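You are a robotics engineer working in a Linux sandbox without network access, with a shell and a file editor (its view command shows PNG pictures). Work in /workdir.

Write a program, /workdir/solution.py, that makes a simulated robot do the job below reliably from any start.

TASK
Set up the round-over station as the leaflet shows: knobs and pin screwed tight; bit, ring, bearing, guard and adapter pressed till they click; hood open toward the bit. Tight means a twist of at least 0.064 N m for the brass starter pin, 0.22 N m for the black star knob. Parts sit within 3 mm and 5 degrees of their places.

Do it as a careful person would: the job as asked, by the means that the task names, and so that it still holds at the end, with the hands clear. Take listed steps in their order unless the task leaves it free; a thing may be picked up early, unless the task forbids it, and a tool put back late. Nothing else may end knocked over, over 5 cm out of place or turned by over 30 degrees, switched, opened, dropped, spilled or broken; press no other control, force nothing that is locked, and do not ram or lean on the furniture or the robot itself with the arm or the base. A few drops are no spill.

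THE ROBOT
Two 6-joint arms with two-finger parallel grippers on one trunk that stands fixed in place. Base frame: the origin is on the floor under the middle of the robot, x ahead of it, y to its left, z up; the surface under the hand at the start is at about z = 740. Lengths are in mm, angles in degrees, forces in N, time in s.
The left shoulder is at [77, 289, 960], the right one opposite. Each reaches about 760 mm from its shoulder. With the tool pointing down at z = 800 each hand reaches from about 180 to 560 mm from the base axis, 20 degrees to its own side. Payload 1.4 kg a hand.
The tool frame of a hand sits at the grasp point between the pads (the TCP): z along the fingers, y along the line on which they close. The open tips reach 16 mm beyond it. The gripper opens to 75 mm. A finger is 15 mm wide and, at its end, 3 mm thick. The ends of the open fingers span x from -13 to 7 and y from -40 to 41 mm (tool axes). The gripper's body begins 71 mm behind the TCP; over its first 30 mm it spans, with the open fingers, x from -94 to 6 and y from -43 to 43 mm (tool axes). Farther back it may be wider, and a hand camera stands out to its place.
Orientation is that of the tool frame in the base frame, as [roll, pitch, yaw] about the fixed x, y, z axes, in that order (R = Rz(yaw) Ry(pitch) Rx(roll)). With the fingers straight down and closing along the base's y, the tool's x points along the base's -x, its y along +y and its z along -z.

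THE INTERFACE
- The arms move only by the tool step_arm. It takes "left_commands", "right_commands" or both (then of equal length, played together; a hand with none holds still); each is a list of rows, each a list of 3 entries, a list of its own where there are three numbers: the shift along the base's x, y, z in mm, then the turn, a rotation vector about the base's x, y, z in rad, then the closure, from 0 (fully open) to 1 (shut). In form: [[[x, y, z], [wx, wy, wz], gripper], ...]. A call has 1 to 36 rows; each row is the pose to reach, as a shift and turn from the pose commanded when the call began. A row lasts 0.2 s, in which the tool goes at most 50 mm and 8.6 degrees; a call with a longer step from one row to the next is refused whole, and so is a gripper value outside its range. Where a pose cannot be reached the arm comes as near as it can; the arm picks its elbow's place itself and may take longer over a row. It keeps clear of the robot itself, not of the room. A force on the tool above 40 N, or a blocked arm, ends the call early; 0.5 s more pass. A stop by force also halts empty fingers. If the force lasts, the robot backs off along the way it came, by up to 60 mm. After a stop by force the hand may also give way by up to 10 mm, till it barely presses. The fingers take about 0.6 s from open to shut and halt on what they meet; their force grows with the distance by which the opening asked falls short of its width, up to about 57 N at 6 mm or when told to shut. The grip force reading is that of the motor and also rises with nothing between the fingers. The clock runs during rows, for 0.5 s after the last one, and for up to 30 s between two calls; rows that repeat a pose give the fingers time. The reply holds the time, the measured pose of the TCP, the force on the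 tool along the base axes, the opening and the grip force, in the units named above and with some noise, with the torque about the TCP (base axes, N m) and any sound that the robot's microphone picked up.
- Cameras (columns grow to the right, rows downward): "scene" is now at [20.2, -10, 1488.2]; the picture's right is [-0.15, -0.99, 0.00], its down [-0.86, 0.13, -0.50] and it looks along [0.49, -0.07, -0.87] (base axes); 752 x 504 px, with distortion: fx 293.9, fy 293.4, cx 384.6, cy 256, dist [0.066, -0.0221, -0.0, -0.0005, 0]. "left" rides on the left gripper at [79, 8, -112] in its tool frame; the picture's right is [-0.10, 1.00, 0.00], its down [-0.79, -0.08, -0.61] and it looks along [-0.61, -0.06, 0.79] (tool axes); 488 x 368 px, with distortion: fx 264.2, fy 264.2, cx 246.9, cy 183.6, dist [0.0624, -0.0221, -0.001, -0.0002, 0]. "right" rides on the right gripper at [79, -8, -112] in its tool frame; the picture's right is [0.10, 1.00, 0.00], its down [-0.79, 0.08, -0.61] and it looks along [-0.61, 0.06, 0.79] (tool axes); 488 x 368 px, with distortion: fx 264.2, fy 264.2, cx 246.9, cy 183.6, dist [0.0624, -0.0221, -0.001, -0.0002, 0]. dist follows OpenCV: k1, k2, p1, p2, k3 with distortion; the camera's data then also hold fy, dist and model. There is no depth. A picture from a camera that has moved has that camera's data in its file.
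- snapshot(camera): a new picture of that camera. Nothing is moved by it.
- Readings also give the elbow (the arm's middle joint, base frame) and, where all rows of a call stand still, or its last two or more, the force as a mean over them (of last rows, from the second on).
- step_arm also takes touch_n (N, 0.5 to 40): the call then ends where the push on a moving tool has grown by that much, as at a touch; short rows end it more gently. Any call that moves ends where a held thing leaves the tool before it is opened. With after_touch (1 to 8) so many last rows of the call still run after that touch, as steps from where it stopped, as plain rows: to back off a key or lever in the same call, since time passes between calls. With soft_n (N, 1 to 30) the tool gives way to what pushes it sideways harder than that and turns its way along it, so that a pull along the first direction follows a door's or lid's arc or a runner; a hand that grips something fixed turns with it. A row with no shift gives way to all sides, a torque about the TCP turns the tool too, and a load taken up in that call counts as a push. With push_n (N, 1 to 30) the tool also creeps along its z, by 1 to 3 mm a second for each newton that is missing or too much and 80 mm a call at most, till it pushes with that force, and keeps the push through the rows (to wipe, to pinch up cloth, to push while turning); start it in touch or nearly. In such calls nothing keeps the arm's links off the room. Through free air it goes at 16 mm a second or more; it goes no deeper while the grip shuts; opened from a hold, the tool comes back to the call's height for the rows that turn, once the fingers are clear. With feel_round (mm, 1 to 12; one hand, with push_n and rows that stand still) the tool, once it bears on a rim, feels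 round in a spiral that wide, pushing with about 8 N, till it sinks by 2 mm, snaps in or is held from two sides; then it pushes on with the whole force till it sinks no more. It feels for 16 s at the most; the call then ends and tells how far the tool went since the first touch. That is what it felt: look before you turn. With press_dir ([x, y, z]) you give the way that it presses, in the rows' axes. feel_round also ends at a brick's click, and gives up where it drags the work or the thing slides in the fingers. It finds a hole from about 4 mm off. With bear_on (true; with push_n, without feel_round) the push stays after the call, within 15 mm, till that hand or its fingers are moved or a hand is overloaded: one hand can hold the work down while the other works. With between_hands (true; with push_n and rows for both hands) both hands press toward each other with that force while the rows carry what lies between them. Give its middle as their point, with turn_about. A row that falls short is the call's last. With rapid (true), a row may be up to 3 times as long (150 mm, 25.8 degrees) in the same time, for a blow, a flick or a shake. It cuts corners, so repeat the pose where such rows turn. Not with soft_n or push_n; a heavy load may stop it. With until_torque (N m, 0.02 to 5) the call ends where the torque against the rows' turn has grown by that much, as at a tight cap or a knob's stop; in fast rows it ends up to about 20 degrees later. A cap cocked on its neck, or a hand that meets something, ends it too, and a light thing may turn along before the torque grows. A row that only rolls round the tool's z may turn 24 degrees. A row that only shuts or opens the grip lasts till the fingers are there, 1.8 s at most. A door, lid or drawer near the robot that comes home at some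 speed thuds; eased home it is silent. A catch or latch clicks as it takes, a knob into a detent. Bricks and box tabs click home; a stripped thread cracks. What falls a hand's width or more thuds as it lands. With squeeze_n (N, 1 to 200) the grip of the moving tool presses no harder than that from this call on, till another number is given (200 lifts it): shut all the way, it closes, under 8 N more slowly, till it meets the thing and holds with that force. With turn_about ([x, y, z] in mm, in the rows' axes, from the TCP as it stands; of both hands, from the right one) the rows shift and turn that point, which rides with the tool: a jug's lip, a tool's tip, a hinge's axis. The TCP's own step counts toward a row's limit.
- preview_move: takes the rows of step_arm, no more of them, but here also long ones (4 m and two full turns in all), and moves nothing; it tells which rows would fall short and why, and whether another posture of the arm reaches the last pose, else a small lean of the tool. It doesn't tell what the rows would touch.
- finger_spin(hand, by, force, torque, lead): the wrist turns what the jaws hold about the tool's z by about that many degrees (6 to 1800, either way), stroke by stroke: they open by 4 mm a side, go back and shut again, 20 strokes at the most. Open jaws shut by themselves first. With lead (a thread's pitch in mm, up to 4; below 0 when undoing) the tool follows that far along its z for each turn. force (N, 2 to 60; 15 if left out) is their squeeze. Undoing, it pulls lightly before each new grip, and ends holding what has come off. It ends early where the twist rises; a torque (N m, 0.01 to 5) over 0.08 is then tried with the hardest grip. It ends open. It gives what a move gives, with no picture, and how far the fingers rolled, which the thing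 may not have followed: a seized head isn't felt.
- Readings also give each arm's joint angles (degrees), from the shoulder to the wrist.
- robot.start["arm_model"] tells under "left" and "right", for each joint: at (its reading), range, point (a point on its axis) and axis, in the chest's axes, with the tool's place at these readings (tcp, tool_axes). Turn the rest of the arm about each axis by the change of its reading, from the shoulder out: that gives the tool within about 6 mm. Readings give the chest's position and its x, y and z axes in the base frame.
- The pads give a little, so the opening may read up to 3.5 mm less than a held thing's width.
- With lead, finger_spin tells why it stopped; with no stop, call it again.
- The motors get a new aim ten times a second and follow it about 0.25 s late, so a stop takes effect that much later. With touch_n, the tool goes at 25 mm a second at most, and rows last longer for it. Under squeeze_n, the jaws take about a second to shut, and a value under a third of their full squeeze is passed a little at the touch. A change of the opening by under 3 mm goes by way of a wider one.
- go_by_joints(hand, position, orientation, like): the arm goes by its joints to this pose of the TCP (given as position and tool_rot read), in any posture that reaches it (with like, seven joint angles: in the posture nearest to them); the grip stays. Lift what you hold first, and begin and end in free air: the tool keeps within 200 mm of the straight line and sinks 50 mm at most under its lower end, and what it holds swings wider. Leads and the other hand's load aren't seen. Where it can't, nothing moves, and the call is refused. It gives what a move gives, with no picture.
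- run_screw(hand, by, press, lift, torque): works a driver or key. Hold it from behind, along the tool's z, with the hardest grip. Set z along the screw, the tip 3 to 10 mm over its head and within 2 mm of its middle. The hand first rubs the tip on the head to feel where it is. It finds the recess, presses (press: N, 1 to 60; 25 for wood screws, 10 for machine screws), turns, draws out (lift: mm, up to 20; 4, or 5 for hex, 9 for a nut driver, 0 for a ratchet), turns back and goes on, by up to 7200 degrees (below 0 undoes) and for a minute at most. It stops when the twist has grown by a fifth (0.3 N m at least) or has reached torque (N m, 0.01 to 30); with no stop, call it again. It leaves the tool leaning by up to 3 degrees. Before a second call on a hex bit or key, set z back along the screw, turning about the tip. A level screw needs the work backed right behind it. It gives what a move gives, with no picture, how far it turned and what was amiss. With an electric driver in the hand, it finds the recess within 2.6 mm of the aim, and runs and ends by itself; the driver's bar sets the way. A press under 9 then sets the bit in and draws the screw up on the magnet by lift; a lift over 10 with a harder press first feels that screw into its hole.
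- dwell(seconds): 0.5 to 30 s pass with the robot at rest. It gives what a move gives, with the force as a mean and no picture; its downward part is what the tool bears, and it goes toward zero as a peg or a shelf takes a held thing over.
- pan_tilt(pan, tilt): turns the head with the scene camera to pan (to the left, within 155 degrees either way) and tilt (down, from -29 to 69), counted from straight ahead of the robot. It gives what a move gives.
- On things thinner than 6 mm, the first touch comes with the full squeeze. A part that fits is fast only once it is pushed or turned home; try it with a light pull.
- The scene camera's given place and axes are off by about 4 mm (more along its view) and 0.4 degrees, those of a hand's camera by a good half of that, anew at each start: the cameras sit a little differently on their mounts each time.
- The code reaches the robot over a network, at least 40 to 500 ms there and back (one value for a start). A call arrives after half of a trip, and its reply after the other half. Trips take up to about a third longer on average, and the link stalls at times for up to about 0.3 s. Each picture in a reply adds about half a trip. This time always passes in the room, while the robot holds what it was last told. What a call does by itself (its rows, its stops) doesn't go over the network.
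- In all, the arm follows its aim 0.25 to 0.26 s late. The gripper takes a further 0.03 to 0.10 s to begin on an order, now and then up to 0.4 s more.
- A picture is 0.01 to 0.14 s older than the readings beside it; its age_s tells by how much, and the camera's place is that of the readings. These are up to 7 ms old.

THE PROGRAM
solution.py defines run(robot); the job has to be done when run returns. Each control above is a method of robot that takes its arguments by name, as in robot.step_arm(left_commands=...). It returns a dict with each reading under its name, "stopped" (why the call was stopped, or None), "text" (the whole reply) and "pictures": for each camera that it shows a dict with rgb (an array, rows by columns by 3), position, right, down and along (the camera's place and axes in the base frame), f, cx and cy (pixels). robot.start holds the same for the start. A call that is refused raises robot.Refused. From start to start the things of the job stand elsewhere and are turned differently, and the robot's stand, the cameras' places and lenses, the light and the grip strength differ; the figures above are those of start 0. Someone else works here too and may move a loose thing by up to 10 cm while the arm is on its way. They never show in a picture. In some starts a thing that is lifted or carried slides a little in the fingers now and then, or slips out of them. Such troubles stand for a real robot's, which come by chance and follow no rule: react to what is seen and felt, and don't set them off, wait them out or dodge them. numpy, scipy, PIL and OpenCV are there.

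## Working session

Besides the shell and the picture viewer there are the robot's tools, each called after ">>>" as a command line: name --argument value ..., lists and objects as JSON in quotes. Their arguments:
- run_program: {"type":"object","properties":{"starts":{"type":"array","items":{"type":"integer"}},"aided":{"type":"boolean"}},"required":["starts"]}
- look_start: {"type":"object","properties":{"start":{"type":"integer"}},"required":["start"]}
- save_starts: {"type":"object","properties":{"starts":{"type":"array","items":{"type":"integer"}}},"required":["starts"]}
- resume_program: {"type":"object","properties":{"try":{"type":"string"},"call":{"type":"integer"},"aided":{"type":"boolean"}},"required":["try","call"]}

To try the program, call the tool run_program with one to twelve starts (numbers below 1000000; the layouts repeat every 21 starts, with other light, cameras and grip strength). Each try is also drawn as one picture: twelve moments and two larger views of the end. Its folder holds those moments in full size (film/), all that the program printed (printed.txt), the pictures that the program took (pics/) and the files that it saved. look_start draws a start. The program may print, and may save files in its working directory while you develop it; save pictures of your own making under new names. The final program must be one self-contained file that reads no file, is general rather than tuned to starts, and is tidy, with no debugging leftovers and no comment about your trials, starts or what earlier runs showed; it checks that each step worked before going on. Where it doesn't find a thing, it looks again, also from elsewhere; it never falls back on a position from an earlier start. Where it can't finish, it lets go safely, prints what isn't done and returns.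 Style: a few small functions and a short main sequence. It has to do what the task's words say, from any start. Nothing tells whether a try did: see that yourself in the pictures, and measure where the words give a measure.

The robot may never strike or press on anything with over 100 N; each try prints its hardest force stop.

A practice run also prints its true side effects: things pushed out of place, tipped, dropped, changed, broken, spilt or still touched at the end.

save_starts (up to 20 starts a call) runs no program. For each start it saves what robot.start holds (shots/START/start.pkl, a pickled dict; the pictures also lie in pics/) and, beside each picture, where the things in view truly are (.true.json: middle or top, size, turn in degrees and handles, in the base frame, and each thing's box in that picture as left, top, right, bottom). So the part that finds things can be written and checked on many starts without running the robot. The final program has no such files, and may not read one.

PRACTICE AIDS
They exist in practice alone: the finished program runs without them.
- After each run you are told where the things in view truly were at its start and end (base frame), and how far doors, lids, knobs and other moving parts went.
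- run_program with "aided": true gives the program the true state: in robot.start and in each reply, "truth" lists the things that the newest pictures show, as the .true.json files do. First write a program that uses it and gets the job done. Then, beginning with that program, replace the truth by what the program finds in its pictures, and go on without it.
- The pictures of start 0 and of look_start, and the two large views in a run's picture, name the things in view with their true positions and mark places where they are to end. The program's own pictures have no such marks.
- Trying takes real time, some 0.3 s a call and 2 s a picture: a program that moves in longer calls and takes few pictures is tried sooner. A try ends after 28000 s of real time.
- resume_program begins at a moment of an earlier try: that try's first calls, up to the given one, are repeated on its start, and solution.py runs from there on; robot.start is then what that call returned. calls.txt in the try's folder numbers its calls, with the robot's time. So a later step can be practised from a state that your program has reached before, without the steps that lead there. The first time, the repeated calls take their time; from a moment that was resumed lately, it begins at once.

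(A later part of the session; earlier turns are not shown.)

View /workdir/runs/023_start115/film.png

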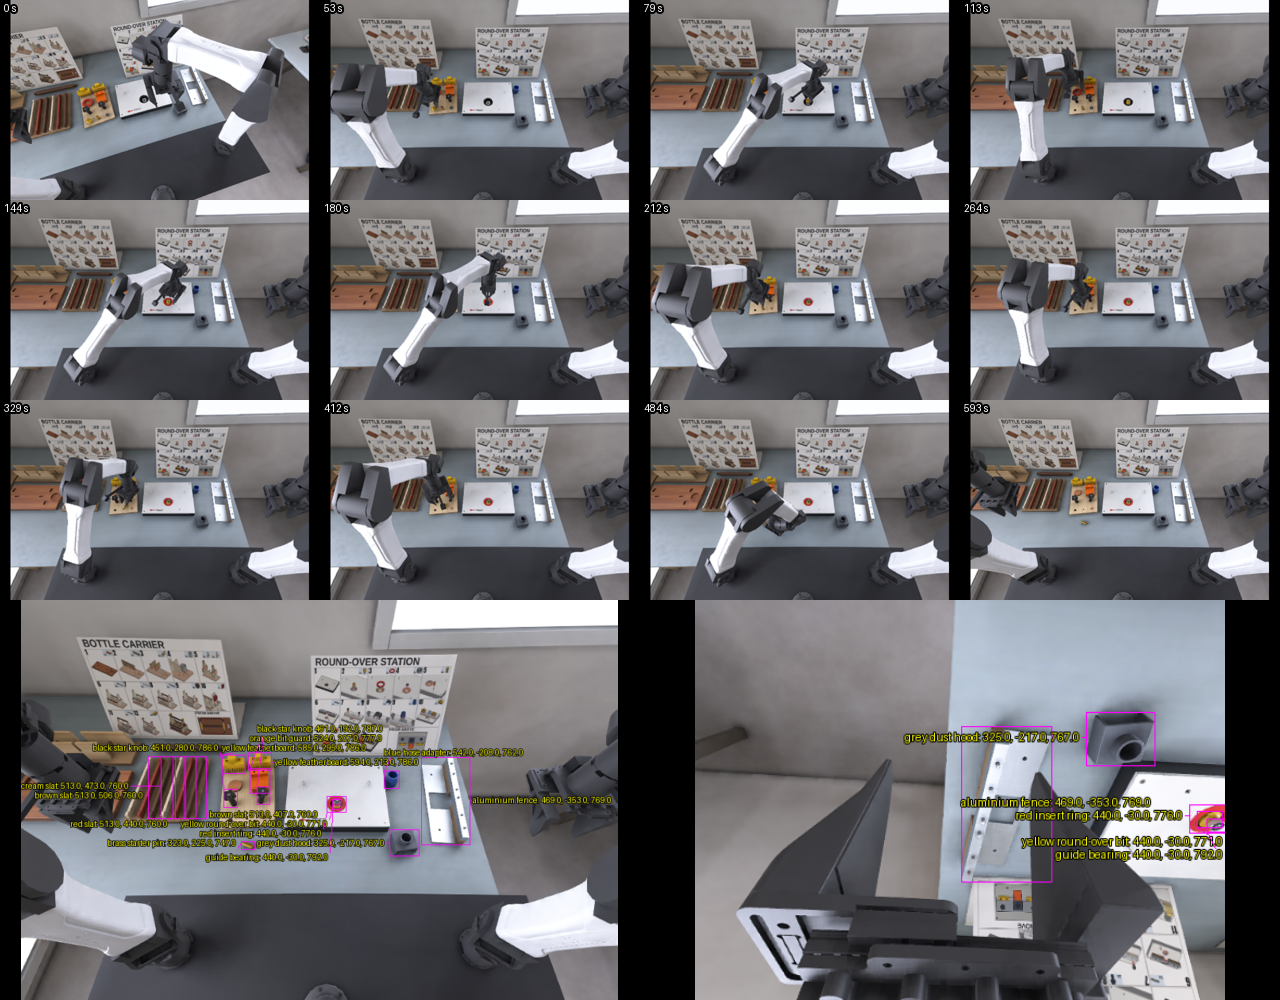

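```bash
cd /workdir/src; wc -l *; cat s1_shapes.py s2_kin.py
```

```text
  302 s1_shapes.py
   70 s2_kin.py
  514 s3_world.py
  199 s4_motion.py
  153 s5_plan.py
  403 s6_job.py
 1641 total
"""Sets up the round-over station as its leaflet shows.

Every thing has a small solid model. Its edges are fitted to each picture, and one
Kalman filter joins these fits to the places of the things, the seat of a part in the
fingers and the errors of the arms and cameras. Lengths are in mm, angles in rad.
"""
from collections import namedtuple
from contextlib import suppress
from functools import lru_cache, partial
from itertools import product

import cv2
import numpy as np
from numpy.linalg import inv, norm
from scipy.ndimage import grey_closing
from scipy.spatial import ConvexHull
from scipy.spatial.transform import Rotation

TABLE, NOWHERE = 740.0, -1000.0
HANDS = ("left", "right")
DEG = np.pi / 180


class Trouble(Exception):
    """A step did not work."""


class Lost(Trouble):
    """A part is not where it was thought to be."""


# ---------------------------------------------------------------- poses

def pose(shift=(0, 0, 0), turn=(0, 0, 0)):
    T = np.eye(4)
    T[:3, :3], T[:3, 3] = Rotation.from_rotvec(turn).as_matrix(), shift
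    return T


def at(x=0.0, y=0.0, z=0.0, yaw=0.0):
    return pose((x, y, z), (0, 0, yaw))


def moved(T, step):
    """T shifted and turned about its own origin, along the base axes."""
    out = pose(T[:3, 3] + step[:3], step[3:])
    out[:3, :3] = out[:3, :3] @ T[:3, :3]
    return out


def step_between(A, B):
    """The step for which moved(A, step) is B."""
    return np.r_[B[:3, 3] - A[:3, 3], Rotation.from_matrix(B[:3, :3] @ A[:3, :3].T).as_rotvec()]


def carry(T, points):
    return points @ T[:3, :3].T + T[:3, 3]


def adjoint(T):
    R = T[:3, :3]
    return np.block([[R, np.cross(T[:3, 3], R.T).T], [np.zeros((3, 3)), R]])


def yaw_of(T):
    return np.arctan2(T[1, 0], T[0, 0])


def tilt_of(T):
    return np.arccos(np.clip(T[2, 2], -1, 1))


def degrees(first, last, gap):
    return np.arange(first, last + .1, gap) * DEG


def unit(v):
    return v / (norm(v, axis=-1, keepdims=True) + 1e-12)


# ---------------------------------------------------------------- solids

def line(a, b, gap=3.0):
    """Samples (place and direction) of a straight edge."""
    a, b = np.array(a, float), np.array(b, float)
    length = norm(b - a)
    n = int(max(1, min(length / gap, 8 + length / 10)))
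    return np.c_[a + np.outer((np.arange(n) + .5) / n, b - a), np.tile(unit(b - a), (n, 1))]


def loop(outline, z):
    corners = np.c_[outline, np.full(len(outline), z)]
    return np.vstack([line(a, b) for a, b in zip(corners, np.roll(corners, -1, 0))])


def circle(x, y, r, z):
    a = np.linspace(0, 2 * np.pi, int(10 + 2 * r), endpoint=False)
    return np.c_[x + r * np.cos(a), y + r * np.sin(a), z + 0 * a, -np.sin(a), np.cos(a), 0 * a]


class Solid:
    """A convex piece with its colour, its edges and upright bores (x, y, radius)."""

    def __init__(self, corners, colour, edges=(), bores=(), barrel=None):
        self.corners = np.array(corners, float)
        self.colour, self.bores, self.barrel = colour, bores, barrel
        self.edges = np.vstack([*edges, np.zeros((0, 6))])
        hull = ConvexHull(self.corners)
        self.planes = np.unique(hull.equations.round(5), axis=0)
        self.volume = hull.volume - sum(np.pi * r * r for _, _, r in bores) * np.ptp(self.corners[:, 2])
        self.middle = (self.corners.max(0) + self.corners.min(0)) / 2
        self.radius = norm(self.corners - self.middle, axis=1).max()

    def edges_from(self, eye):
        """The edges, with the two sides of a cylinder as that eye sees them."""
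        if not self.barrel:
            return self.edges
        x, y, r, low, high = self.barrel
        toward = np.arctan2(eye[1] - y, eye[0] - x)
        aside = np.arccos(min(1, r / np.hypot(eye[0] - x, eye[1] - y)))
        feet = [(x + r * np.cos(a), y + r * np.sin(a)) for a in (toward - aside, toward + aside)]
        return np.vstack([self.edges] + [line((*p, low), (*p, high), 2) for p in feet])


def slab(outline, low, high):
    return [(*p, z) for p in outline for z in (low, high)]


def rectangle(x0, x1, y0, y1):
    return [(x0, y0), (x1, y0), (x1, y1), (x0, y1)]


def box(x0, x1, y0, y1, low, high, colour, bores=(), marks=()):
    outline = rectangle(x0, x1, y0, y1)
    edges = [loop(outline, low), loop(outline, high), *marks]
    edges += [line((*p, low), (*p, high)) for p in outline] + [circle(*b, high) for b in bores]
    return Solid(slab(outline, low, high), colour, edges, bores)


def rod(r, low, high, colour, bore=0, marks=(), x=0, y=0):
    rims = [circle(x, y, radius, z) for radius in (r, bore) if radius for z in (low, high)]
    return Solid(np.vstack(rims)[:, :3], colour, [*rims, *marks],
                 [(x, y, bore)] if bore else [], (x, y, r, low, high))


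def disc(r):
    return circle(0, 0, r, 0)[:, :2]


METAL = (np.nan,) * 3
WHITE, BLACK, DARK, GREY = (175, 182, 185), (25, 26, 29), (48, 50, 53), (58, 65, 72)
WOOD, BOARD, BRASS, SLATE = (165, 145, 110), (115, 88, 58), (120, 92, 34), (105, 115, 120)
YELLOW, ORANGE, RED, BLUE = (158, 128, 32), (175, 82, 30), (152, 51, 46), (31, 58, 112)
CHERRY = (145, 100, 72)


def plate_shape():
    """From the middle of the recess, at the top; x points away from the robot."""
    arrow = [(0, 110.3), (-6.9, 96.1), (-2.2, 96.1), (-2.2, 76.8), (2.2, 76.8), (2.2, 96.1), (6.9, 96.1)]
    marks = [circle(x, y, 4, 0) for x in (-62.5, 133.5) for y in (-137.8, 137.8)]
    marks += [loop(np.add(arrow, (-54.5, 0)), 0), circle(0, 0, 28, -6.4)]
    foot = rectangle(-74.3, 144.8, -149.5, 149.5)
    return [box(-74.6, 145.1, -149.8, 149.8, -6.4, 0, WHITE, [(0, 0, 28), (-50, -64.9, 3.1)], marks),
            Solid(slab(foot, -39.8, -6.4), BLACK, [loop(foot, -39.8)], [(0, 0, 28)]),
            Solid(slab(disc(28), -30, -6.4), BLACK, [circle(0, 0, 21.7, -6.4)], [(0, 0, 21.7)]),
            rod(12.2, -30, -11.4, METAL, 5.6),
            rod(3, 0, 15.5, METAL, x=68, y=100), rod(3, 0, 15.5, METAL, x=68, y=-100)]


def holder_shape():
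    return [box(-120, 120, -80, 80, 0, 18, WOOD, [(-95, 48, 6.9), (-95, 0, 3.5)]),
            rod(21, 18, 26, CHERRY, x=23, y=40), rod(6, 18, 23.2, CHERRY, x=-95, y=-48),
            box(40.2, 54.2, -62.2, -18.2, 18, 38, CHERRY),
            *[box(92.3, 106.3, y - 30, y + 30, 18, 46, CHERRY) for y in (-41, 41)],
            *[rod(2.5, 18, 26, METAL, x=-41, y=y) for y in (-40, 40)]]


def bit_shape():
    solids = [rod(5.8, 0, 25.4, METAL), rod(2.9, 40.3, 49.4, METAL)]
    angles = np.array([-85, -65, -45, -25, -5, 15, 35, 55, 78]) * DEG
    radii = np.array([10.9, 11.9, 12.1, 13.8, 15.9, 16.2, 16.2, 16.2, 16.2])
    for side in (1, -1):
        rim = side * np.c_[radii * np.cos(angles), radii * np.sin(angles)]
        edges = [line((*p, z), (*q, z)) for k, z in ((1, 25.4), (1, 33.8), (.6, 40.3))
                 for p, q in zip(k * rim[:-1], k * rim[1:])]
        rim = np.vstack([rim, -rim[:1]])
        solids += [Solid(slab(rim, 25.4, 33.8), YELLOW, edges), Solid(slab(.6 * rim, 33.8, 40.3), YELLOW)]
    return solids


def knob_shape():
    a = np.linspace(0, 2 * np.pi, 40, endpoint=False)
    star = np.c_[np.cos(a), np.sin(a)] * (14.75 + 2.55 * np.cos(5 * a))[:, None]
    edges = [loop(star, 42), loop(star, 55.5), circle(0, 0, 3.5, 55.5)]
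    lobes = [Solid(slab(np.roll(star, 3 - 8 * i, 0)[:7], 42, 55.5), DARK) for i in range(5)]
    return [rod(8.7, 0, 42, DARK), Solid(slab(disc(12.2), 42, 55.5), DARK, edges), *lobes]


def fence_shape():
    """From the middle between its two holes, at the underside."""
    bridge = [line((x, -29.7, z), (x, 29.7, z)) for x in (16.6, 26.4) for z in (0, 5.7)]
    solids = [box(-58.4, -40.5, -140, 140, 28.4, 49.9, METAL),
              Solid(slab(rectangle(16.6, 26.4, -29.7, 29.7), 0, 5.7), METAL, bridge)]
    for s in (-1, 1):
        solids += [box(-58.4, -40.5, s * 22.2, s * 140, 0, 28.4, BOARD),
                   box(-40.5, 26.4, s * 29.7, s * 140, 0, 5.7, METAL, [(0, s * 100, 3.3)])]
        solids += [rod(2.95, 49.9, 58.9, METAL, x=-49.4, y=s * y) for y in (14, 72, 112)]
    return solids


def hood_shape():
    """Open toward -x."""
    outer, inner = rectangle(-28, 28.3, -29.2, 29.2), rectangle(-28, 25.3, -26.2, 26.2)
    foot = outer + inner[::-1]
    edges = [loop(outer, 35.1), loop(foot, 0), line((*inner[0], 32.1), (*inner[3], 32.1))]
    edges += [line((*p, 0), (*p, 35.1)) for p in outer] + [line((*p, 0), (*p, 32.1)) for p in inner[::3]]
    walls = rectangle(-28, 28.3, -29.2, -26.2), rectangle(-28, 28.3, 26.2, 29.2), rectangle(25.3, 28.3, -29.2, 29.2)
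    return [Solid(slab(outer, 32.1, 35.1), GREY, edges), rod(15.8, 35.1, 54, GREY, 12.8),
            *[Solid(slab(wall, 0, 32.1), GREY) for wall in walls]]


def feather_shape():
    """From the middle between its two holes, at the underside of the bar; so is the guard."""
    return [box(-9.2, 8, -33.7, 33.7, 0, 9.7, YELLOW, [(0, -20, 3.1), (0, 20, 3.1)]),
            box(-18.4, -9.2, -33.7, 33.7, -7.2, 9.7, YELLOW), box(-8.5, 7.7, -11.1, 11.1, 9.7, 27.2, YELLOW),
            Solid(slab(rectangle(-18.4, -9.2, -31.7, 31.7), -28, -7.2), YELLOW)]


def guard_shape():
    return [box(-9.1, 8, -25, 25, 0, 17.7, ORANGE, [(0, -14, 3.1), (0, 14, 3.1)]),
            box(-51.2, -9.1, -25.4, 25.4, 0, 3.7, ORANGE), box(-53.8, -51.2, -25.4, 25.4, -19.4, 3.7, ORANGE)]


def leaflet_shape():
    corners = np.array([(0, -210, 0), (0, 210, 0), (149, 210, 258), (149, -210, 258)], float)
    edges = [line(a, b) for a, b in zip(corners, np.roll(corners, -1, 0))]
    return [Solid([*corners, *(corners + (3, 0, 0))], WHITE, edges)]


def finger_shape(side):
    """One finger in the tool frame, with the gripper shut."""
    sections = [[(front, side * outer, z), (back, side * inner, z), (front, side * inner, z),
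                 (back, side * (.3 * inner + .7 * outer), z)]
                for z, front, back, inner, outer in ((16, 5.1, -4, 0, 2.95), (8, 6.25, -12.5, 0, 3.55),
                                                     (-9, 5, -25.6, .3, 7.3), (-26, 6.4, -42.8, 1.8, 12.5),
                                                     (-44, 6.2, -56, 2, 20.4), (-72, 8, -85, 2, 27))]
    solids = []
    for i, (a, b) in enumerate(zip(sections, sections[1:])):
        edges = [line(a[k], b[k], 1.5) for k in (0, 1) if i < 4] + ([line(a[2], a[0], .9)] if i == 0 else [])
        solids.append(Solid(a + b, (55, 55, 60), edges))
    return solids


SHAPES = {
    "table": [Solid(slab(rectangle(100, 950, -620, 900), -20, 0), SLATE)],
    "stand": [Solid(slab(rectangle(-90, 186, -425, 425), 830, 890), BLACK)],
    "plate": plate_shape(), "leaflet": leaflet_shape(), "holder": holder_shape(),
    "bit": bit_shape(), "ring": [rod(27.7, 0, 6.4, RED, 17.9)],
    "pin": [rod(6.8, 0, 29, BRASS), rod(3, -9, 0, METAL)],
    "bearing": [rod(9.5, 0, 7.4, METAL, 8.1), rod(8.1, 0, 7.4, DARK, 5), rod(5, 0, 7.4, METAL)],
    "knob": knob_shape(), "featherboard": feather_shape(), "guard": guard_shape(),
    "fence": fence_shape(), "hood": hood_shape(),
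    "adapter": [rod(19.6, 0, 20.3, BLUE), rod(17.2, 20.3, 44.9, BLUE, 13.3)],
    "palm": [Solid(slab(rectangle(-94, 10, -68, 68), -101, -55), DARK)],
}
FINGERS = {side: finger_shape(side) for side in (-1, 1)}
ON_HOLDER = {
    "bit": at(-95, 48, 4), "pin": at(-95, 0, 18), "bearing": at(-95, -48, 23.2), "ring": at(23, 40, 26),
    "left knob": at(-41, 40, 18, -.31), "right knob": at(-41, -40, 18, -.31), "guard": at(47.2, -40.2, 38),
    "left featherboard": at(99.3, 41, 46), "right featherboard": at(99.3, -41, 46),
}
ROUND = ("bit", "ring", "bearing", "pin", "knob", "adapter")


def kind_of(name):
    return name.split()[-1]


def corners_of(name):
    return np.vstack([solid.corners for solid in SHAPES[kind_of(name)]])


def centre_of(name):
    solids = SHAPES[kind_of(name)]
    return np.average([solid.middle for solid in solids], 0, [solid.volume for solid in solids])


@lru_cache
def stances(kind):
    """The poses in which a part rests steadily on a level surface, with its centre over the origin."""
    spins, found = degrees(0, 330 * (kind == "bit"), 30), []
    points = np.vstack([carry(at(yaw=spin), corners_of(kind) - centre_of(kind)) for spin in spins])
    rocked = np.c_[np.cos(degrees(0, 330, 30)), np.sin(degrees(0, 330, 30)), np.full(12, 2.5)]
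    up = lambda T: abs(T[2, 2]) if kind in ("ring", "bearing") else tilt_of(T) if kind in ROUND else T[2, :3]
    for *normal, depth in sorted(ConvexHull(points).equations, key=lambda plane: -plane[3]):
        T = pose((0, 0, -depth), Rotation.align_vectors([(0, 0, -1)], [normal])[0].as_rotvec())
        steady = (points @ T[:3, :3].T @ unit(rocked).T).min(0).max() < depth + .1
        if steady and all(norm(up(T) - up(other)) > .3 for other in found):
            found.append(T @ at(*-centre_of(kind)))
    return found


# ---------------------------------------------------------------- the arms' joints

JOINT_ZERO = np.array([0, 0, 90, 90, 90, 0]) * DEG
JOINT_RANGE = np.array([(-140, 165), (-80, 112), (24, 170), (-85, 85), (6, 174), (-119, 119)]) * DEG
DOWN = np.diag([-1.0, 1, -1, 1])


def side_of(hand):
    return 1 if hand == "left" else -1


def other_than(hand):
    return HANDS[hand == "left"]


def chain(hand, q):
    """The tool's pose, and each joint's place and axis, at these joint angles."""
    s = side_of(hand)
    places = np.array([(60, 0, 919), (80, 0, 960), (80, 0, 1224), (325, 0, 1284), (325, 0, 1210), (325, 0, 1175.)])
    places[:, 1] = 300 * s
    axes = np.array([(0, 0, -s), (0, 1, 0), (0, 1, 0), (0, 1, 0), (s, 0, 0), (0, 0, s)], float)
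    turns = Rotation.from_rotvec(axes * (q - JOINT_ZERO)[:, None]).as_matrix()
    T, links = np.eye(4), []
    for place, turn in zip(places, turns):
        T[:3, 3] += T[:3, :3] @ (place - turn @ place)
        T[:3, :3] = T[:3, :3] @ turn
        link = T.copy()
        link[:3, 3] = carry(T, place)
        links.append(link)
    T[:3, 3] = carry(T, np.array([281, 300 * s, 1043.7]))
    links = np.array(links)
    return T @ DOWN, links, np.einsum("nij,nj->ni", links[:, :3, :3], axes)


def joint_jacobian(T, links, axes):
    return np.vstack([np.cross(axes, T[:3, 3] - links[:, :3, 3]).T, axes.T])


def joints_for(hand, T):
    """The joint angles of tool poses with the elbow up; out of reach, they leave their range."""
    s, R = side_of(hand), (T @ DOWN)[..., :3, :3]
    x, y, z = (T[..., :3, 3] + R @ (44, 0, 166.3) - (60, 300 * s, 960)).T
    swing = np.arctan2(y, x)
    wrist = Rotation.from_rotvec(swing[..., None] * (0, 0, -1)) * Rotation.from_matrix(R)
    slope, lean, roll = wrist.as_euler("YXZ").T
    u, v = np.hypot(x, y) + 74 * np.sin(slope) - 20, z + 74 * np.cos(slope)
    upper, fore, kink = 264, np.hypot(245, 60), np.arctan2(245, 60)
    bend = np.arccos(np.clip((u * u + v * v - upper ** 2 - fore ** 2) / (2 * upper * fore), -1, 1))
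    shoulder = np.arctan2(u, v) - np.arctan2(fore * np.sin(bend), upper + fore * np.cos(bend))
    q = np.array([-s * swing, shoulder, bend - kink, slope - shoulder - bend + kink, s * lean, s * roll])
    return JOINT_ZERO + q.T


def joint_room(q):
    return np.minimum(q - JOINT_RANGE[:, 0], JOINT_RANGE[:, 1] - q).min(-1)


def error_basis(hand, q):
    """How a misplaced link, or a joint that sags under the arm's weight, moves the tool."""
    T, links, axes = chain(hand, q)
    columns = [adjoint(at(*-T[:3, 3]) @ link) for link in (at(*links[0, :3, 3]), *links)]
    masses = np.array([0, 1.5, 1.0, .4, .4, .9])
    centres = (links[:, :3, 3] + np.vstack([links[1:, :3, 3], T[:3, 3]])) / 2
    loads = [axes[j] @ np.cross(masses[j:] @ (centres[j:] - links[j, :3, 3]), (0, 0, -.01)) for j in range(1, 5)]
    return np.hstack(columns + [joint_jacobian(T, links, axes)[:, 1:5] * loads])


ARM_DOUBT = np.r_[np.tile([1.5] * 3 + [.6 * DEG] * 3, 7), np.array([.1, .1, .4, .4]) * DEG]
```

```bash
cd /workdir/src; cat s3_world.py
```

```text
# ---------------------------------------------------------------- what is known of the room

def doubt(across, up, tilt, yaw):
    """Standard deviations of a pose, from mm and degrees."""
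    return np.array([across, across, up, tilt * DEG, tilt * DEG, yaw * DEG])


SLACK = doubt(.6, .6, .15, .15)
STANDING, LYING, SEATED = doubt(10, .3, .1, 7), doubt(8, 1, 4, 8), doubt(.25, .25, .3, .6)
NUDGED, SLID, LEANING = doubt(4, 1, 1, 4), doubt(3, 3, 6, 3), doubt(4, 3, 12, 8)
SEEN = .45


class World:
    """Kalman filter. A frame rests on its parent: the base (None), a thing or a hand."""

    def __init__(self):
        self.x, self.P = np.zeros(0), np.zeros((0, 0))
        self.slots, self.rest, self.parent, self.spin = {}, {}, {}, {}
        self.read, self.basis, self.opening = {}, {}, {}
        self.things = []
        for hand in HANDS:
            self.forget(hand + " arm", ARM_DOUBT)
            self.forget(hand + " slack", SLACK)
        self.put("table", None, at(z=TABLE), np.zeros(6))
        self.put("stand", None, at(), np.zeros(6))

    def saved(self):
        return {key: value.copy() for key, value in vars(self).items()}

    def restore(self, state):
        self.__dict__ = {key: value.copy() for key, value in state.items()}

    def forget(self, key, sigma):
        if key not in self.slots:
            self.slots[key] = len(self.x) + np.arange(len(sigma))
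            self.x, self.P = np.pad(self.x, (0, len(sigma))), np.pad(self.P, (0, len(sigma)))
        i = self.slots[key]
        self.x[i] = self.P[i] = self.P[:, i] = 0
        self.loosen(key, sigma)

    def loosen(self, key, sigma):
        """Add doubt; that about a thing counts along the base axes."""
        i = self.slots[key]
        axes = np.kron(np.eye(2), self.pose(key)[:3, :3]) if key in self.things else np.eye(len(i))
        self.P[np.ix_(i, i)] += axes.T * np.square(sigma) @ axes

    def put(self, name, parent, rest, sigma):
        self.parent[name], self.rest[name] = parent, rest
        if kind_of(name) in SHAPES and name not in self.things:
            self.things.append(name)
        self.forget(name, sigma)

    def attach(self, name, parent, sigma):
        """Leave a thing where it is, and let it follow another frame from now on."""
        self.put(name, parent, inv(self.pose(parent)) @ self.pose(name), sigma)

    def respin(self, name, angle, sigma):
        """Turn a round part's model within its frame."""
        self.spin[name] = self.spin.get(name, 0) + angle
        self.loosen(name, sigma)

    def note_arm(self, hand, read, q):
        if hand in self.read:
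            kept = np.exp(-norm(step_between(self.read[hand], read) * [1, 1, 1, 200, 200, 200]) / 150)
            i = self.slots[hand + " slack"]
            self.x[i] *= kept
            self.P[i] *= kept
            self.P[:, i] *= kept
            self.loosen(hand + " slack", SLACK * np.sqrt(1 - kept ** 2))
        self.read[hand], self.basis[hand] = read, error_basis(hand, q)

    def arm_error(self, hand, basis):
        return basis @ self.x[self.slots[hand + " arm"]] + self.x[self.slots[hand + " slack"]]

    def pose(self, name):
        if name is None:
            return np.eye(4)
        if name in HANDS:
            return moved(self.read[name], self.arm_error(name, self.basis[name]))
        return self.pose(self.parent[name]) @ self.rest[name] @ pose(*np.split(self.x[self.slots[name]], 2))

    def jacobian(self, name):
        """The twist of a frame about the base's origin for each entry of the state."""
        if name is None:
            return np.zeros((6, len(self.x)))
        if name in HANDS:
            J, about = self.jacobian(None), adjoint(at(*self.pose(name)[:3, 3]))
            J[:, self.slots[name + " arm"]], J[:, self.slots[name + " slack"]] = about @ self.basis[name], about
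            return J
        J = self.jacobian(self.parent[name])
        J[:, self.slots[name]] = adjoint(self.pose(name))
        return J

    def family(self, name):
        """A thing and all that rests on it."""
        return [name] + [n for child in self.things if self.parent[child] == name for n in self.family(child)]

    def root(self, name):
        return self.root(self.parent[name]) if self.parent[name] in self.things else name

    def pieces(self, name):
        """The solids of a thing or of a hand's fingers, with their poses."""
        T = self.pose(name)
        if name in HANDS:
            return [(T @ at(y=side * self.opening[name] / 2), FINGERS[side]) for side in (-1, 1)]
        return [(T @ at(yaw=self.spin.get(name, 0)), SHAPES[kind_of(name)])]

    def scene(self, without=()):
        palms = [(self.pose(hand), SHAPES["palm"]) for hand in HANDS if hand not in without]
        return palms + [p for name in (*self.things, *HANDS) if name not in without for p in self.pieces(name)]


def cast(pieces, eye, rays):
    """Distance, colour and upward part of the normal where each ray first meets a solid."""
    depth, colour, up = np.full(len(rays), np.inf), np.full((len(rays), 3), np.nan), np.zeros(len(rays))
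    for T, solids in pieces:
        start, ways = carry(inv(T), eye), rays @ T[:3, :3]
        for solid in solids:
            centre = solid.middle - start
            k = np.flatnonzero(centre @ centre - (ways @ centre) ** 2 < solid.radius ** 2)
            if not len(k):
                continue
            normals = solid.planes[:, :3]
            closing = ways[k] @ normals.T + 1e-9
            reach = -(normals @ start + solid.planes[:, 3]) / closing
            entries = np.where(closing < 0, reach, -np.inf)
            enter, leave = entries.max(1), np.where(closing > 0, reach, np.inf).min(1)
            rising = (normals @ T[2, :3])[entries.argmax(1)]
            for x, y, r in solid.bores:
                flat = ways[k, :2]
                off = start[:2] + flat * enter[:, None] - (x, y)
                a, b, c = (flat * flat).sum(1) + 1e-12, (off * flat).sum(1), (off * off).sum(1) - r * r
                enter = np.where(c < 0, enter + (np.sqrt(np.maximum(b * b - a * c, 0)) - b) / a, enter)
                rising = np.where(c < 0, 0, rising)
            hit = (0 < enter) & (enter < np.minimum(leave, depth[k]))
            depth[k[hit]], colour[k[hit]], up[k[hit]] = enter[hit], solid.colour, rising[hit]
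    return depth, colour, up


def clearance(pieces, points):
    """How far each point stays from the solids at least, up to 40 mm."""
    gaps = np.full(len(points), 40.0)
    for T, solids in pieces:
        corners, local = np.vstack([solid.corners for solid in solids]), carry(inv(T), points)
        near = np.flatnonzero(((local > corners.min(0) - 40) & (local < corners.max(0) + 40)).all(1))
        for solid in solids if len(near) else ():
            k = near[((local[near] - solid.middle) ** 2).sum(1) < (solid.radius + 40) ** 2]
            outside = (local[k] @ solid.planes[:, :3].T + solid.planes[:, 3]).max(1)
            for x, y, r in solid.bores:
                outside = np.maximum(outside, r - norm(local[k, :2] - (x, y), axis=1))
            gaps[k] = np.minimum(gaps[k], outside)
    return gaps


def gaps_at(pieces, poses, points):
    """The clearance of a body with these points, at each of some poses."""
    placed = points @ poses[:, :3, :3].transpose(0, 2, 1) + poses[:, None, :3, 3]
    return clearance(pieces, placed.reshape(-1, 3)).reshape(len(poses), len(points)).min(1)


# ---------------------------------------------------------------- pictures

def camera_pose(picture):
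    axes = np.array([picture["right"], picture["down"], picture["along"]]).T
    return pose(picture["position"], Rotation.from_matrix(axes).as_rotvec())


class Picture:
    def __init__(self, data, camera):
        self.frame, self.rgb, self.fields = camera + " camera", data["rgb"].astype(np.float32), {}
        self.size = np.array(self.rgb.shape[1::-1])
        self.f, self.c = np.array([data["f"], data["fy"]]), np.array([data["cx"], data["cy"]])
        self.dist = np.array(data["dist"], float)
        smooth = cv2.GaussianBlur(self.rgb, (0, 0), .7)
        gx, gy = cv2.Sobel(smooth, -1, 1, 0, scale=.25), cv2.Sobel(smooth, -1, 0, 1, scale=.25)
        scale = 1 / (np.sqrt((gx * gx + gy * gy).sum(2, keepdims=True)) + 20)
        gx, gy = gx * scale, gy * scale
        self.gradients = np.dstack([gx, gy, (gx * gx - gy * gy).sum(2), 2 * (gx * gy).sum(2)])

    def pixels(self, points):
        """Where points in the camera's frame show."""
        z = np.maximum(points[..., 2], 1e-3)
        x, y = np.clip(points[..., 0] / z, -1.7, 1.7), np.clip(points[..., 1] / z, -1.2, 1.2)
        k1, k2, p1, p2, k3 = self.dist
        r = x * x + y * y
        gain = 1 + r * (k1 + r * (k2 + r * k3)) + 2 * (p1 * y + p2 * x)
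        return np.stack([x * gain + p2 * r, y * gain + p1 * r], -1) * self.f + self.c

    def rays(self, pixels):
        K = np.array([[self.f[0], 0, self.c[0]], [0, self.f[1], self.c[1]], [0, 0, 1]])
        flat = cv2.undistortPoints(pixels.reshape(-1, 1, 2), K, self.dist).reshape(-1, 2)
        return unit(np.c_[flat, np.ones(len(flat))])

    def inside(self, pixels):
        return ((pixels > 3) & (pixels < self.size - 4)).all(-1)

    def response(self, pixels, edges, blur):
        """How well the picture's gradients suit the edges, for each set of pixel places."""
        if blur not in self.fields:
            field = cv2.GaussianBlur(self.gradients, (0, 0), blur) * np.sqrt(1 + blur ** 2 / 2, dtype=np.float32)
            field[[0, -1]] = field[:, [0, -1]] = 0
            self.fields[blur] = field.reshape(-1, 8)
        u, v = np.clip(pixels + .5, 0, self.size - 1).astype(np.int32).T
        n, step = edges.normals, edges.steps
        plain = np.where(step.any(1), .3, 1)
        wanted = np.c_[step * n[:, :1], step * n[:, 1:], plain * (n[:, 0] ** 2 - n[:, 1] ** 2), plain * 2 * n.prod(1)]
        found = self.fields[blur].take((v * self.size[0] + u).T, axis=0)
        return found.reshape(len(found), -1) @ wanted.astype(np.float32).ravel()

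    def profiles(self, edges, reach):
        """The contrast across each edge, in steps of half a pixel."""
        offsets = np.arange(-reach - 1, reach + 1.1, .5)
        along = edges.normals[:, ::-1] * (1, -1)
        across = edges.pixels[:, None] + offsets[:, None] * edges.normals[:, None]
        rgb = sum(cv2.remap(self.rgb, (across + k * along[:, None]).astype(np.float32), None, cv2.INTER_CUBIC,
                            borderMode=cv2.BORDER_REPLICATE) for k in (-.8, 0, .8)) / 3
        change = (rgb[:, 4:] + rgb[:, 3:-1] - rgb[:, :-4] - rgb[:, 1:-3]) / 3
        size, agreed = norm(change, axis=2), np.einsum("nsc,nc->ns", change, edges.steps)
        agreed = np.maximum(agreed, 0) * np.clip(1.4 * agreed / (size + 1e-6), 0, 1)
        return np.where(edges.steps.any(1)[:, None], agreed, size), offsets[2:-2]


def nearest_peaks(profiles, offsets, expected, width):
    """For each edge, the offset and weight of the clearest contrast near the expected offset."""
    middle = profiles[:, 1:-1]
    peak = (middle >= profiles[:, :-2]) & (middle > profiles[:, 2:]) & (middle > 4)
    worth = peak * middle / (middle + 15) * np.exp(-.5 * ((offsets[1:-1] - expected[:, None]) / width) ** 2)
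    i, j = np.arange(len(worth)), worth.argmax(1)
    a, b, c = profiles[i, j], profiles[i, j + 1], profiles[i, j + 2]
    found = worth[i, j] > 0
    return found * (offsets[j + 1] + .25 * (a - c) / np.minimum(a - 2 * b + c, -1e-6)), found * b / (b + 15)


class Edges:
    """The edge samples of some things that a picture should show."""

    def __init__(self, world, picture, names, blockers, most=2000):
        camera = world.pose(picture.frame)
        eye, into = camera[:3, 3], inv(camera)
        parts = [(i, into @ T, solid.edges_from(carry(inv(T), eye)))
                 for i, name in enumerate(names) for T, solids in world.pieces(name) for solid in solids]
        self.owners = np.concatenate([np.full(len(e), i) for i, _, e in parts])
        self.points = np.vstack([carry(T, e[:, :3]) for _, T, e in parts])
        ways = np.vstack([e[:, 3:] @ T[:3, :3].T for _, T, e in parts])
        self.pixels = picture.pixels(self.points)
        along = picture.pixels(self.points + .5 * ways) - self.pixels
        self.normals, self.steps = unit(along)[:, ::-1] * (1, -1), np.zeros_like(ways)
        depth = self.points[:, 2]
        self.keep((depth > 30) & picture.inside(self.pixels) & (norm(along, axis=1) * depth > .1 * picture.f[0]))
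        self.thin(3 * most)
        if len(self.points):
            self.drop_hidden(picture, camera, blockers)
        self.thin(most)

    def keep(self, which):
        self.__dict__ = {key: value[which] for key, value in vars(self).items()}

    def thin(self, most):
        self.keep(np.random.default_rng(0).permutation(len(self.points))[:most])

    def drop_hidden(self, picture, camera, blockers):
        """Also notes the change of colour across an edge, where the model can tell it."""
        beside = [picture.rays(self.pixels + k * self.normals) for k in (1.3, -1.3)]
        rays = np.vstack([unit(self.points), *beside]) @ camera[:3, :3].T
        depth, colour, up = (a.reshape(3, len(self.points), -1) for a in cast(blockers, camera[:3, 3], rays))
        lit = colour * (.8 + .2 * up)
        step = np.nan_to_num(lit[1] - lit[2]) * (colour[1] != colour[2]).any(1, keepdims=True)
        self.steps = unit(step) * (norm(step, axis=1, keepdims=True) > 35)
        self.keep((depth[..., 0] + [[1], [12], [12]] > norm(self.points, axis=1)).all(0))

    def flow(self, picture):
        """Pixel motion for a twist of the samples in the camera's frame."""
        x, y, z = self.points.T
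        shift = np.moveaxis(np.array([[z, 0 * z, -x], [0 * z, z, -y]]) / z ** 2, 2, 0) * picture.f[:, None]
        return np.concatenate([shift, np.cross(self.points[:, None], shift)], axis=2)


# ---------------------------------------------------------------- fitting the models

def relative(world, picture, names):
    """The twists of things in the camera's frame for each entry of the state."""
    into, own = adjoint(inv(world.pose(picture.frame))), world.jacobian(picture.frame)
    return np.vstack([into @ (world.jacobian(name) - own) for name in names])


def align(picture, edges, spread):
    """Random search for the twist, within its covariance, that lays the edges on the picture."""
    rng, flow = np.random.default_rng(0), edges.flow(picture)
    metric, firmness = np.einsum("nij,nik->jk", flow, flow) / len(flow), inv(spread)
    width = np.sqrt(np.trace(metric @ spread))
    if width < 1.2:
        return np.zeros(6)

    def draw(covariance, n):
        return rng.normal(size=(n, 6)) @ np.linalg.cholesky((covariance + covariance.T) / 2).T

    twists = draw(2 * spread, int(np.clip(300 * width, 800, 4000)))
    for blur in [b for b in (6, 4, 3, 2, 1.5) if b < width / 2] + [1.5, 1, 1]:
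        places = edges.pixels + (twists @ flow.reshape(-1, 6).T).reshape(len(twists), -1, 2)
        worth = picture.response(places, edges, blur) - .3 * ((twists @ firmness) * twists).sum(1)
        best = twists[np.argsort(-worth)[:24]]
        steps = draw(inv(firmness + metric / blur ** 2), 600) * rng.uniform(.1, 1, (600, 1))
        twists = np.vstack([best, np.tile(best, (25, 1)) + steps])
    return best[0]


def fit(world, picture, names, least=SEEN):
    """Fit things that move as one. Returns the share of their edges that show as the model says (nan: out of view).

    The filter takes the result in only if the share is at least `least`; else it is 0.
    """
    start = world.x.copy()
    edges = Edges(world, picture, names, world.scene(), 300)
    if len(edges.points) < 12:
        return np.nan
    G = relative(world, picture, names[:1])
    far = max(1, norm(edges.points.mean(0)) / 180)
    scatter = adjoint(at(*edges.points.mean(0))) * doubt(.06, .12 * far, .06, .06) * far ** 1.5
    spread = G @ world.P @ G.T + scatter @ scatter.T
    world.x += world.P @ G.T @ np.linalg.solve(spread, align(picture, edges, spread))
    for widths in ((2.5, 2, 1.5, 1), (1, .8, .7)):
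        edges, G = Edges(world, picture, names, world.scene()), relative(world, picture, names)
        if len(edges.points) < 12:
            world.x = start
            return np.nan
        n = len(edges.points)
        A = np.zeros((n, len(names), 6))
        A[np.arange(n), edges.owners] = np.einsum("ni,nij->nj", edges.normals, edges.flow(picture))
        A = A.reshape(n, -1)
        spread = G @ world.P @ G.T + np.kron(np.eye(len(names)), scatter @ scatter.T)
        profiles, offsets = picture.profiles(edges, 2 + int(2 * widths[0]))
        behind, twist = G @ (start - world.x), np.zeros(len(G))
        for width in widths:
            found, weight = nearest_peaks(profiles, offsets, A @ twist, width)
            weight *= np.where(edges.steps.any(1), 1, .6) / (1 + ((found - A @ twist) / (.7 * width)) ** 2) ** 2
            information = A.T @ (A * weight[:, None])
            gain = inv(np.eye(len(G)) + information @ spread)
            pull = gain @ A.T @ (weight * (found - A @ behind))
            twist = behind + spread @ pull
        world.x = start + world.P @ G.T @ pull
    met = (weight > 0) & (abs(found - A @ twist) < 1)
    if met.mean() < least:
        world.x = start
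        return 0.0
    world.P -= world.P @ G.T @ gain @ information @ G @ world.P
    world.P = (world.P + world.P.T) / 2
    return met.mean()


def best_fit(world, picture, names, enough, changes):
    """Fit; where the match is weak, try again after each of some changes to the world, and keep the best."""
    before, share = world.saved(), fit(world, picture, names)
    to_beat, after = share + .1, world.saved()
    for change in changes if share < enough else ():
        world.restore(before)
        change()
        other = fit(world, picture, names)
        if other > to_beat:
            share, to_beat, after = other, other, world.saved()
    world.restore(after)
    return share


def second_thoughts(world, name):
    """Ways in which a thing may have moved: nudged, spun, or slid and tipped in the fingers."""
    T, hand, spins = world.pose(name), world.parent[name], degrees(0, {"bit": 160, "knob": 60}.get(kind_of(name), 0), 18)
    changes = [partial(world.respin, name, spin, SLID if hand in HANDS else NUDGED) for spin in spins]
    if hand in HANDS:
        pads = world.pose(hand) @ at(z=8)
        slips = [at(z=-slide) for slide in (7, 14, 21)]
        slips += [pads @ pose(turn=(0, tip, 0)) @ inv(pads) for tip in degrees(-36, 36, 18) if tip]
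        changes += [partial(world.put, name, hand, inv(world.pose(hand)) @ slip @ T, SLID) for slip in slips]
    return changes + [partial(world.loosen, name, LEANING)] * (hand not in HANDS)


# ---------------------------------------------------------------- searching a picture

def shade(rgb):
    """Hue and brightness, in units of their usual spread."""
    total = rgb.sum(-1, keepdims=True) + 30
    return np.concatenate([(rgb + 10) / total / .045, np.log(total) / .3], -1).astype(np.float32)


def alike(shades, colours):
    return (1 + np.square(shades - shade(colours)).sum(-1) / 6) ** -3


def rendered(world, picture, pieces, pixels):
    """The points, in the camera's frame, and the colours that the model shows at some pixels."""
    camera, rays = world.pose(picture.frame), picture.rays(pixels)
    depth, colour, _ = cast(pieces, camera[:3, 3], rays @ camera[:3, :3].T)
    return rays * depth[:, None], colour


def compare(world, picture):
    """Note the picture's shades without its colour cast, and how far the known things on the table account for each."""
    u, v = np.meshgrid(*[np.arange(.5, size, 2) for size in picture.size])
    colours = rendered(world, picture, world.scene(), np.c_[u.ravel(), v.ravel()])[1].reshape(*u.shape, 3)
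    colours, rgb = colours.repeat(2, 0).repeat(2, 1), cv2.blur(picture.rgb, (2, 2))
    picture.shades = shade(rgb / np.nanmedian((rgb / colours).reshape(-1, 3), axis=0))
    picture.known = np.nan_to_num(alike(picture.shades, colours)) * (colours != SLATE).any(2)


def likeness(picture, points, colours):
    """How much better these colours suit each set of points than those of the known things do; metal may have any."""
    u, v = np.moveaxis(np.clip(picture.pixels(points) + .5, 0, picture.size - 1).astype(np.int32), -1, 0)
    gain = np.nan_to_num(alike(picture.shades[v, u], colours), nan=.4) - .8 * picture.known[v, u]
    return np.maximum(gain.mean(-1), 0)


def looks_of(world, picture, name, others, most):
    """A thing's visible edges, and points on its visible faces with their colours."""
    own = [piece for member in world.family(name) for piece in world.pieces(member)]
    edges = Edges(world, picture, world.family(name), own + others, most)
    if len(edges.points) < 20:
        return edges, [], []
    pixels = np.array(list(product(*np.linspace(edges.pixels.min(0), edges.pixels.max(0), int(most ** .5)).T)))
    (points, colours), behind = (rendered(world, picture, pieces, pixels) for pieces in (own, others))
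    shown = points[:, 2] < behind[0][:, 2]
    return edges, points[shown], colours[shown]


def evidence(world, picture, name):
    """How many of a thing's edges show sharply in the picture, their share, and how far its colours match."""
    edges, points, colours = looks_of(world, picture, name, world.scene(world.family(name)), 900)
    if not len(points):
        return 0, 0, 0
    edges.steps *= 0
    profiles, offsets = picture.profiles(edges, 4)
    sharp = profiles[:, abs(offsets) <= 1].max(1) - np.median(profiles, 1) > 3.5
    return sharp.sum(), sharp.mean(), likeness(picture, points, colours)


def surface(world, name, places):
    """The points that a thing would land on from above at these places."""
    sky = np.array([400, 0, 1e6])
    rays = unit(np.c_[places, np.full(len(places), TABLE)] - sky)
    depth = cast(world.scene([*world.family(name), *HANDS]), sky, rays)[0]
    return sky + rays * np.minimum(depth, sky[2] - TABLE + 1)[:, None]


def candidates(world, picture, name, area, poses):
    """The likeliest places of a thing that rests in one of these poses. The area also gives their greatest height."""
    camera, found, kept = world.pose(picture.frame), [], []
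    xs, ys = np.arange(*area[:2], 6), np.arange(*area[2:4], 6)
    spots = surface(world, name, list(product(xs, ys)))
    spots[:, 2] = grey_closing(spots[:, 2].reshape(len(xs), -1), 4).ravel()
    spots = spots[picture.inside(picture.pixels(carry(inv(camera), spots))) & (spots[:, 2] < area[4])]
    if not len(spots):
        return []
    middle = spots[norm(spots - spots.mean(0), axis=1).argmin()]
    blur = np.clip(round(6 * picture.f[0] / norm(middle - camera[:3, 3])), 2, 6)
    shifts = ((spots - middle) @ camera[:3, :3])[:, None].astype(np.float32)
    for stance in poses:
        world.put(name, None, at(*middle) @ stance, STANDING)
        edges, points, colours = looks_of(world, picture, name, world.pieces("table"), 90)
        if len(points):
            worth = np.concatenate([picture.response(picture.pixels(edges.points + part), edges, blur)
                                    * likeness(picture, points + part, colours) ** 2
                                    for part in np.array_split(shifts, 1 + len(shifts) // 500)]) / len(edges.points)
            found += [(worth[i], at(*spots[i]) @ stance) for i in np.argsort(-worth)[:20]]
    for _, T in sorted(found, key=lambda pair: -pair[0]):
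        if len(kept) < 10 and all(norm(step_between(T, other) * [1, 1, 1, 60, 60, 60]) > 20 for other in kept):
            kept.append(T)
    return kept


Trial = namedtuple("Trial", "worth share fair pose world")


def try_pose(world, picture, name, T, sigma):
    """Fit a thing from a guess, and weigh what speaks for it there. It has to rest on something."""
    before = world.saved()
    world.put(name, None, T, sigma)
    fit(world, picture, world.family(name), 0)
    count, share, colour = evidence(world, picture, name)
    gap = abs(clearance(world.scene(world.family(name)), carry(world.pose(name), thing_points(name))).min())
    worth = count * share ** 3 * colour / (1 + (gap / 6) ** 2) * (.85 if sigma is LEANING else 1)
    trial = Trial(worth, share, share > .68 and colour > .12 and gap < 6, world.pose(name), world.saved())
    world.restore(before)
    return trial


def tumbled(world, picture, name, T, rng):
    """A part's pose turned at random, and moved along the line of sight until it rests on something."""
    turn, centre = rng.normal(size=3) * (18, 18, 50 if kind_of(name) in ROUND else 18) * DEG, at(*centre_of(name))
    T = T @ centre @ at(yaw=turn[2]) @ pose(turn=(*turn[:2], 0)) @ inv(centre)
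    ray = unit((T @ centre)[:3, 3] - world.pose(picture.frame)[:3, 3])
    poses = np.array([at(*ray * depth) @ T for depth in range(-20, 21, 2)])
    return poses[(gaps_at(world.scene(world.family(name)), poses, thing_points(name)) < .7).argmax()]


def search(world, picture, name, area, poses, guesses=(), tumbles=0):
    """Look for a thing all over an area, and at some guessed poses. Returns whether it was found.

    Unless one fits very well, the best ones are also tried tumbled: a part may lean on another.
    """
    before, rng = world.saved(), np.random.default_rng(0)
    world.put(name, None, at(z=NOWHERE), STANDING)
    world.spin[name] = 0
    compare(world, picture)
    trials = [try_pose(world, picture, name, T, STANDING if tilt_of(T) < DEG else LYING)
              for T in (*guesses, *candidates(world, picture, name, area, poses))]
    for i in range(tumbles):
        trials.sort(key=lambda trial: -trial.worth)
        if trials[0].share < .95:
            T = tumbled(world, picture, name, trials[i % 3 * (2 * i < tumbles)].pose, rng)
            trials.append(try_pose(world, picture, name, T, LEANING))
    fair = [trial for trial in trials if trial.fair]
    world.restore(max(fair, key=lambda trial: trial.worth).world if fair else before)
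    return bool(fair)
```

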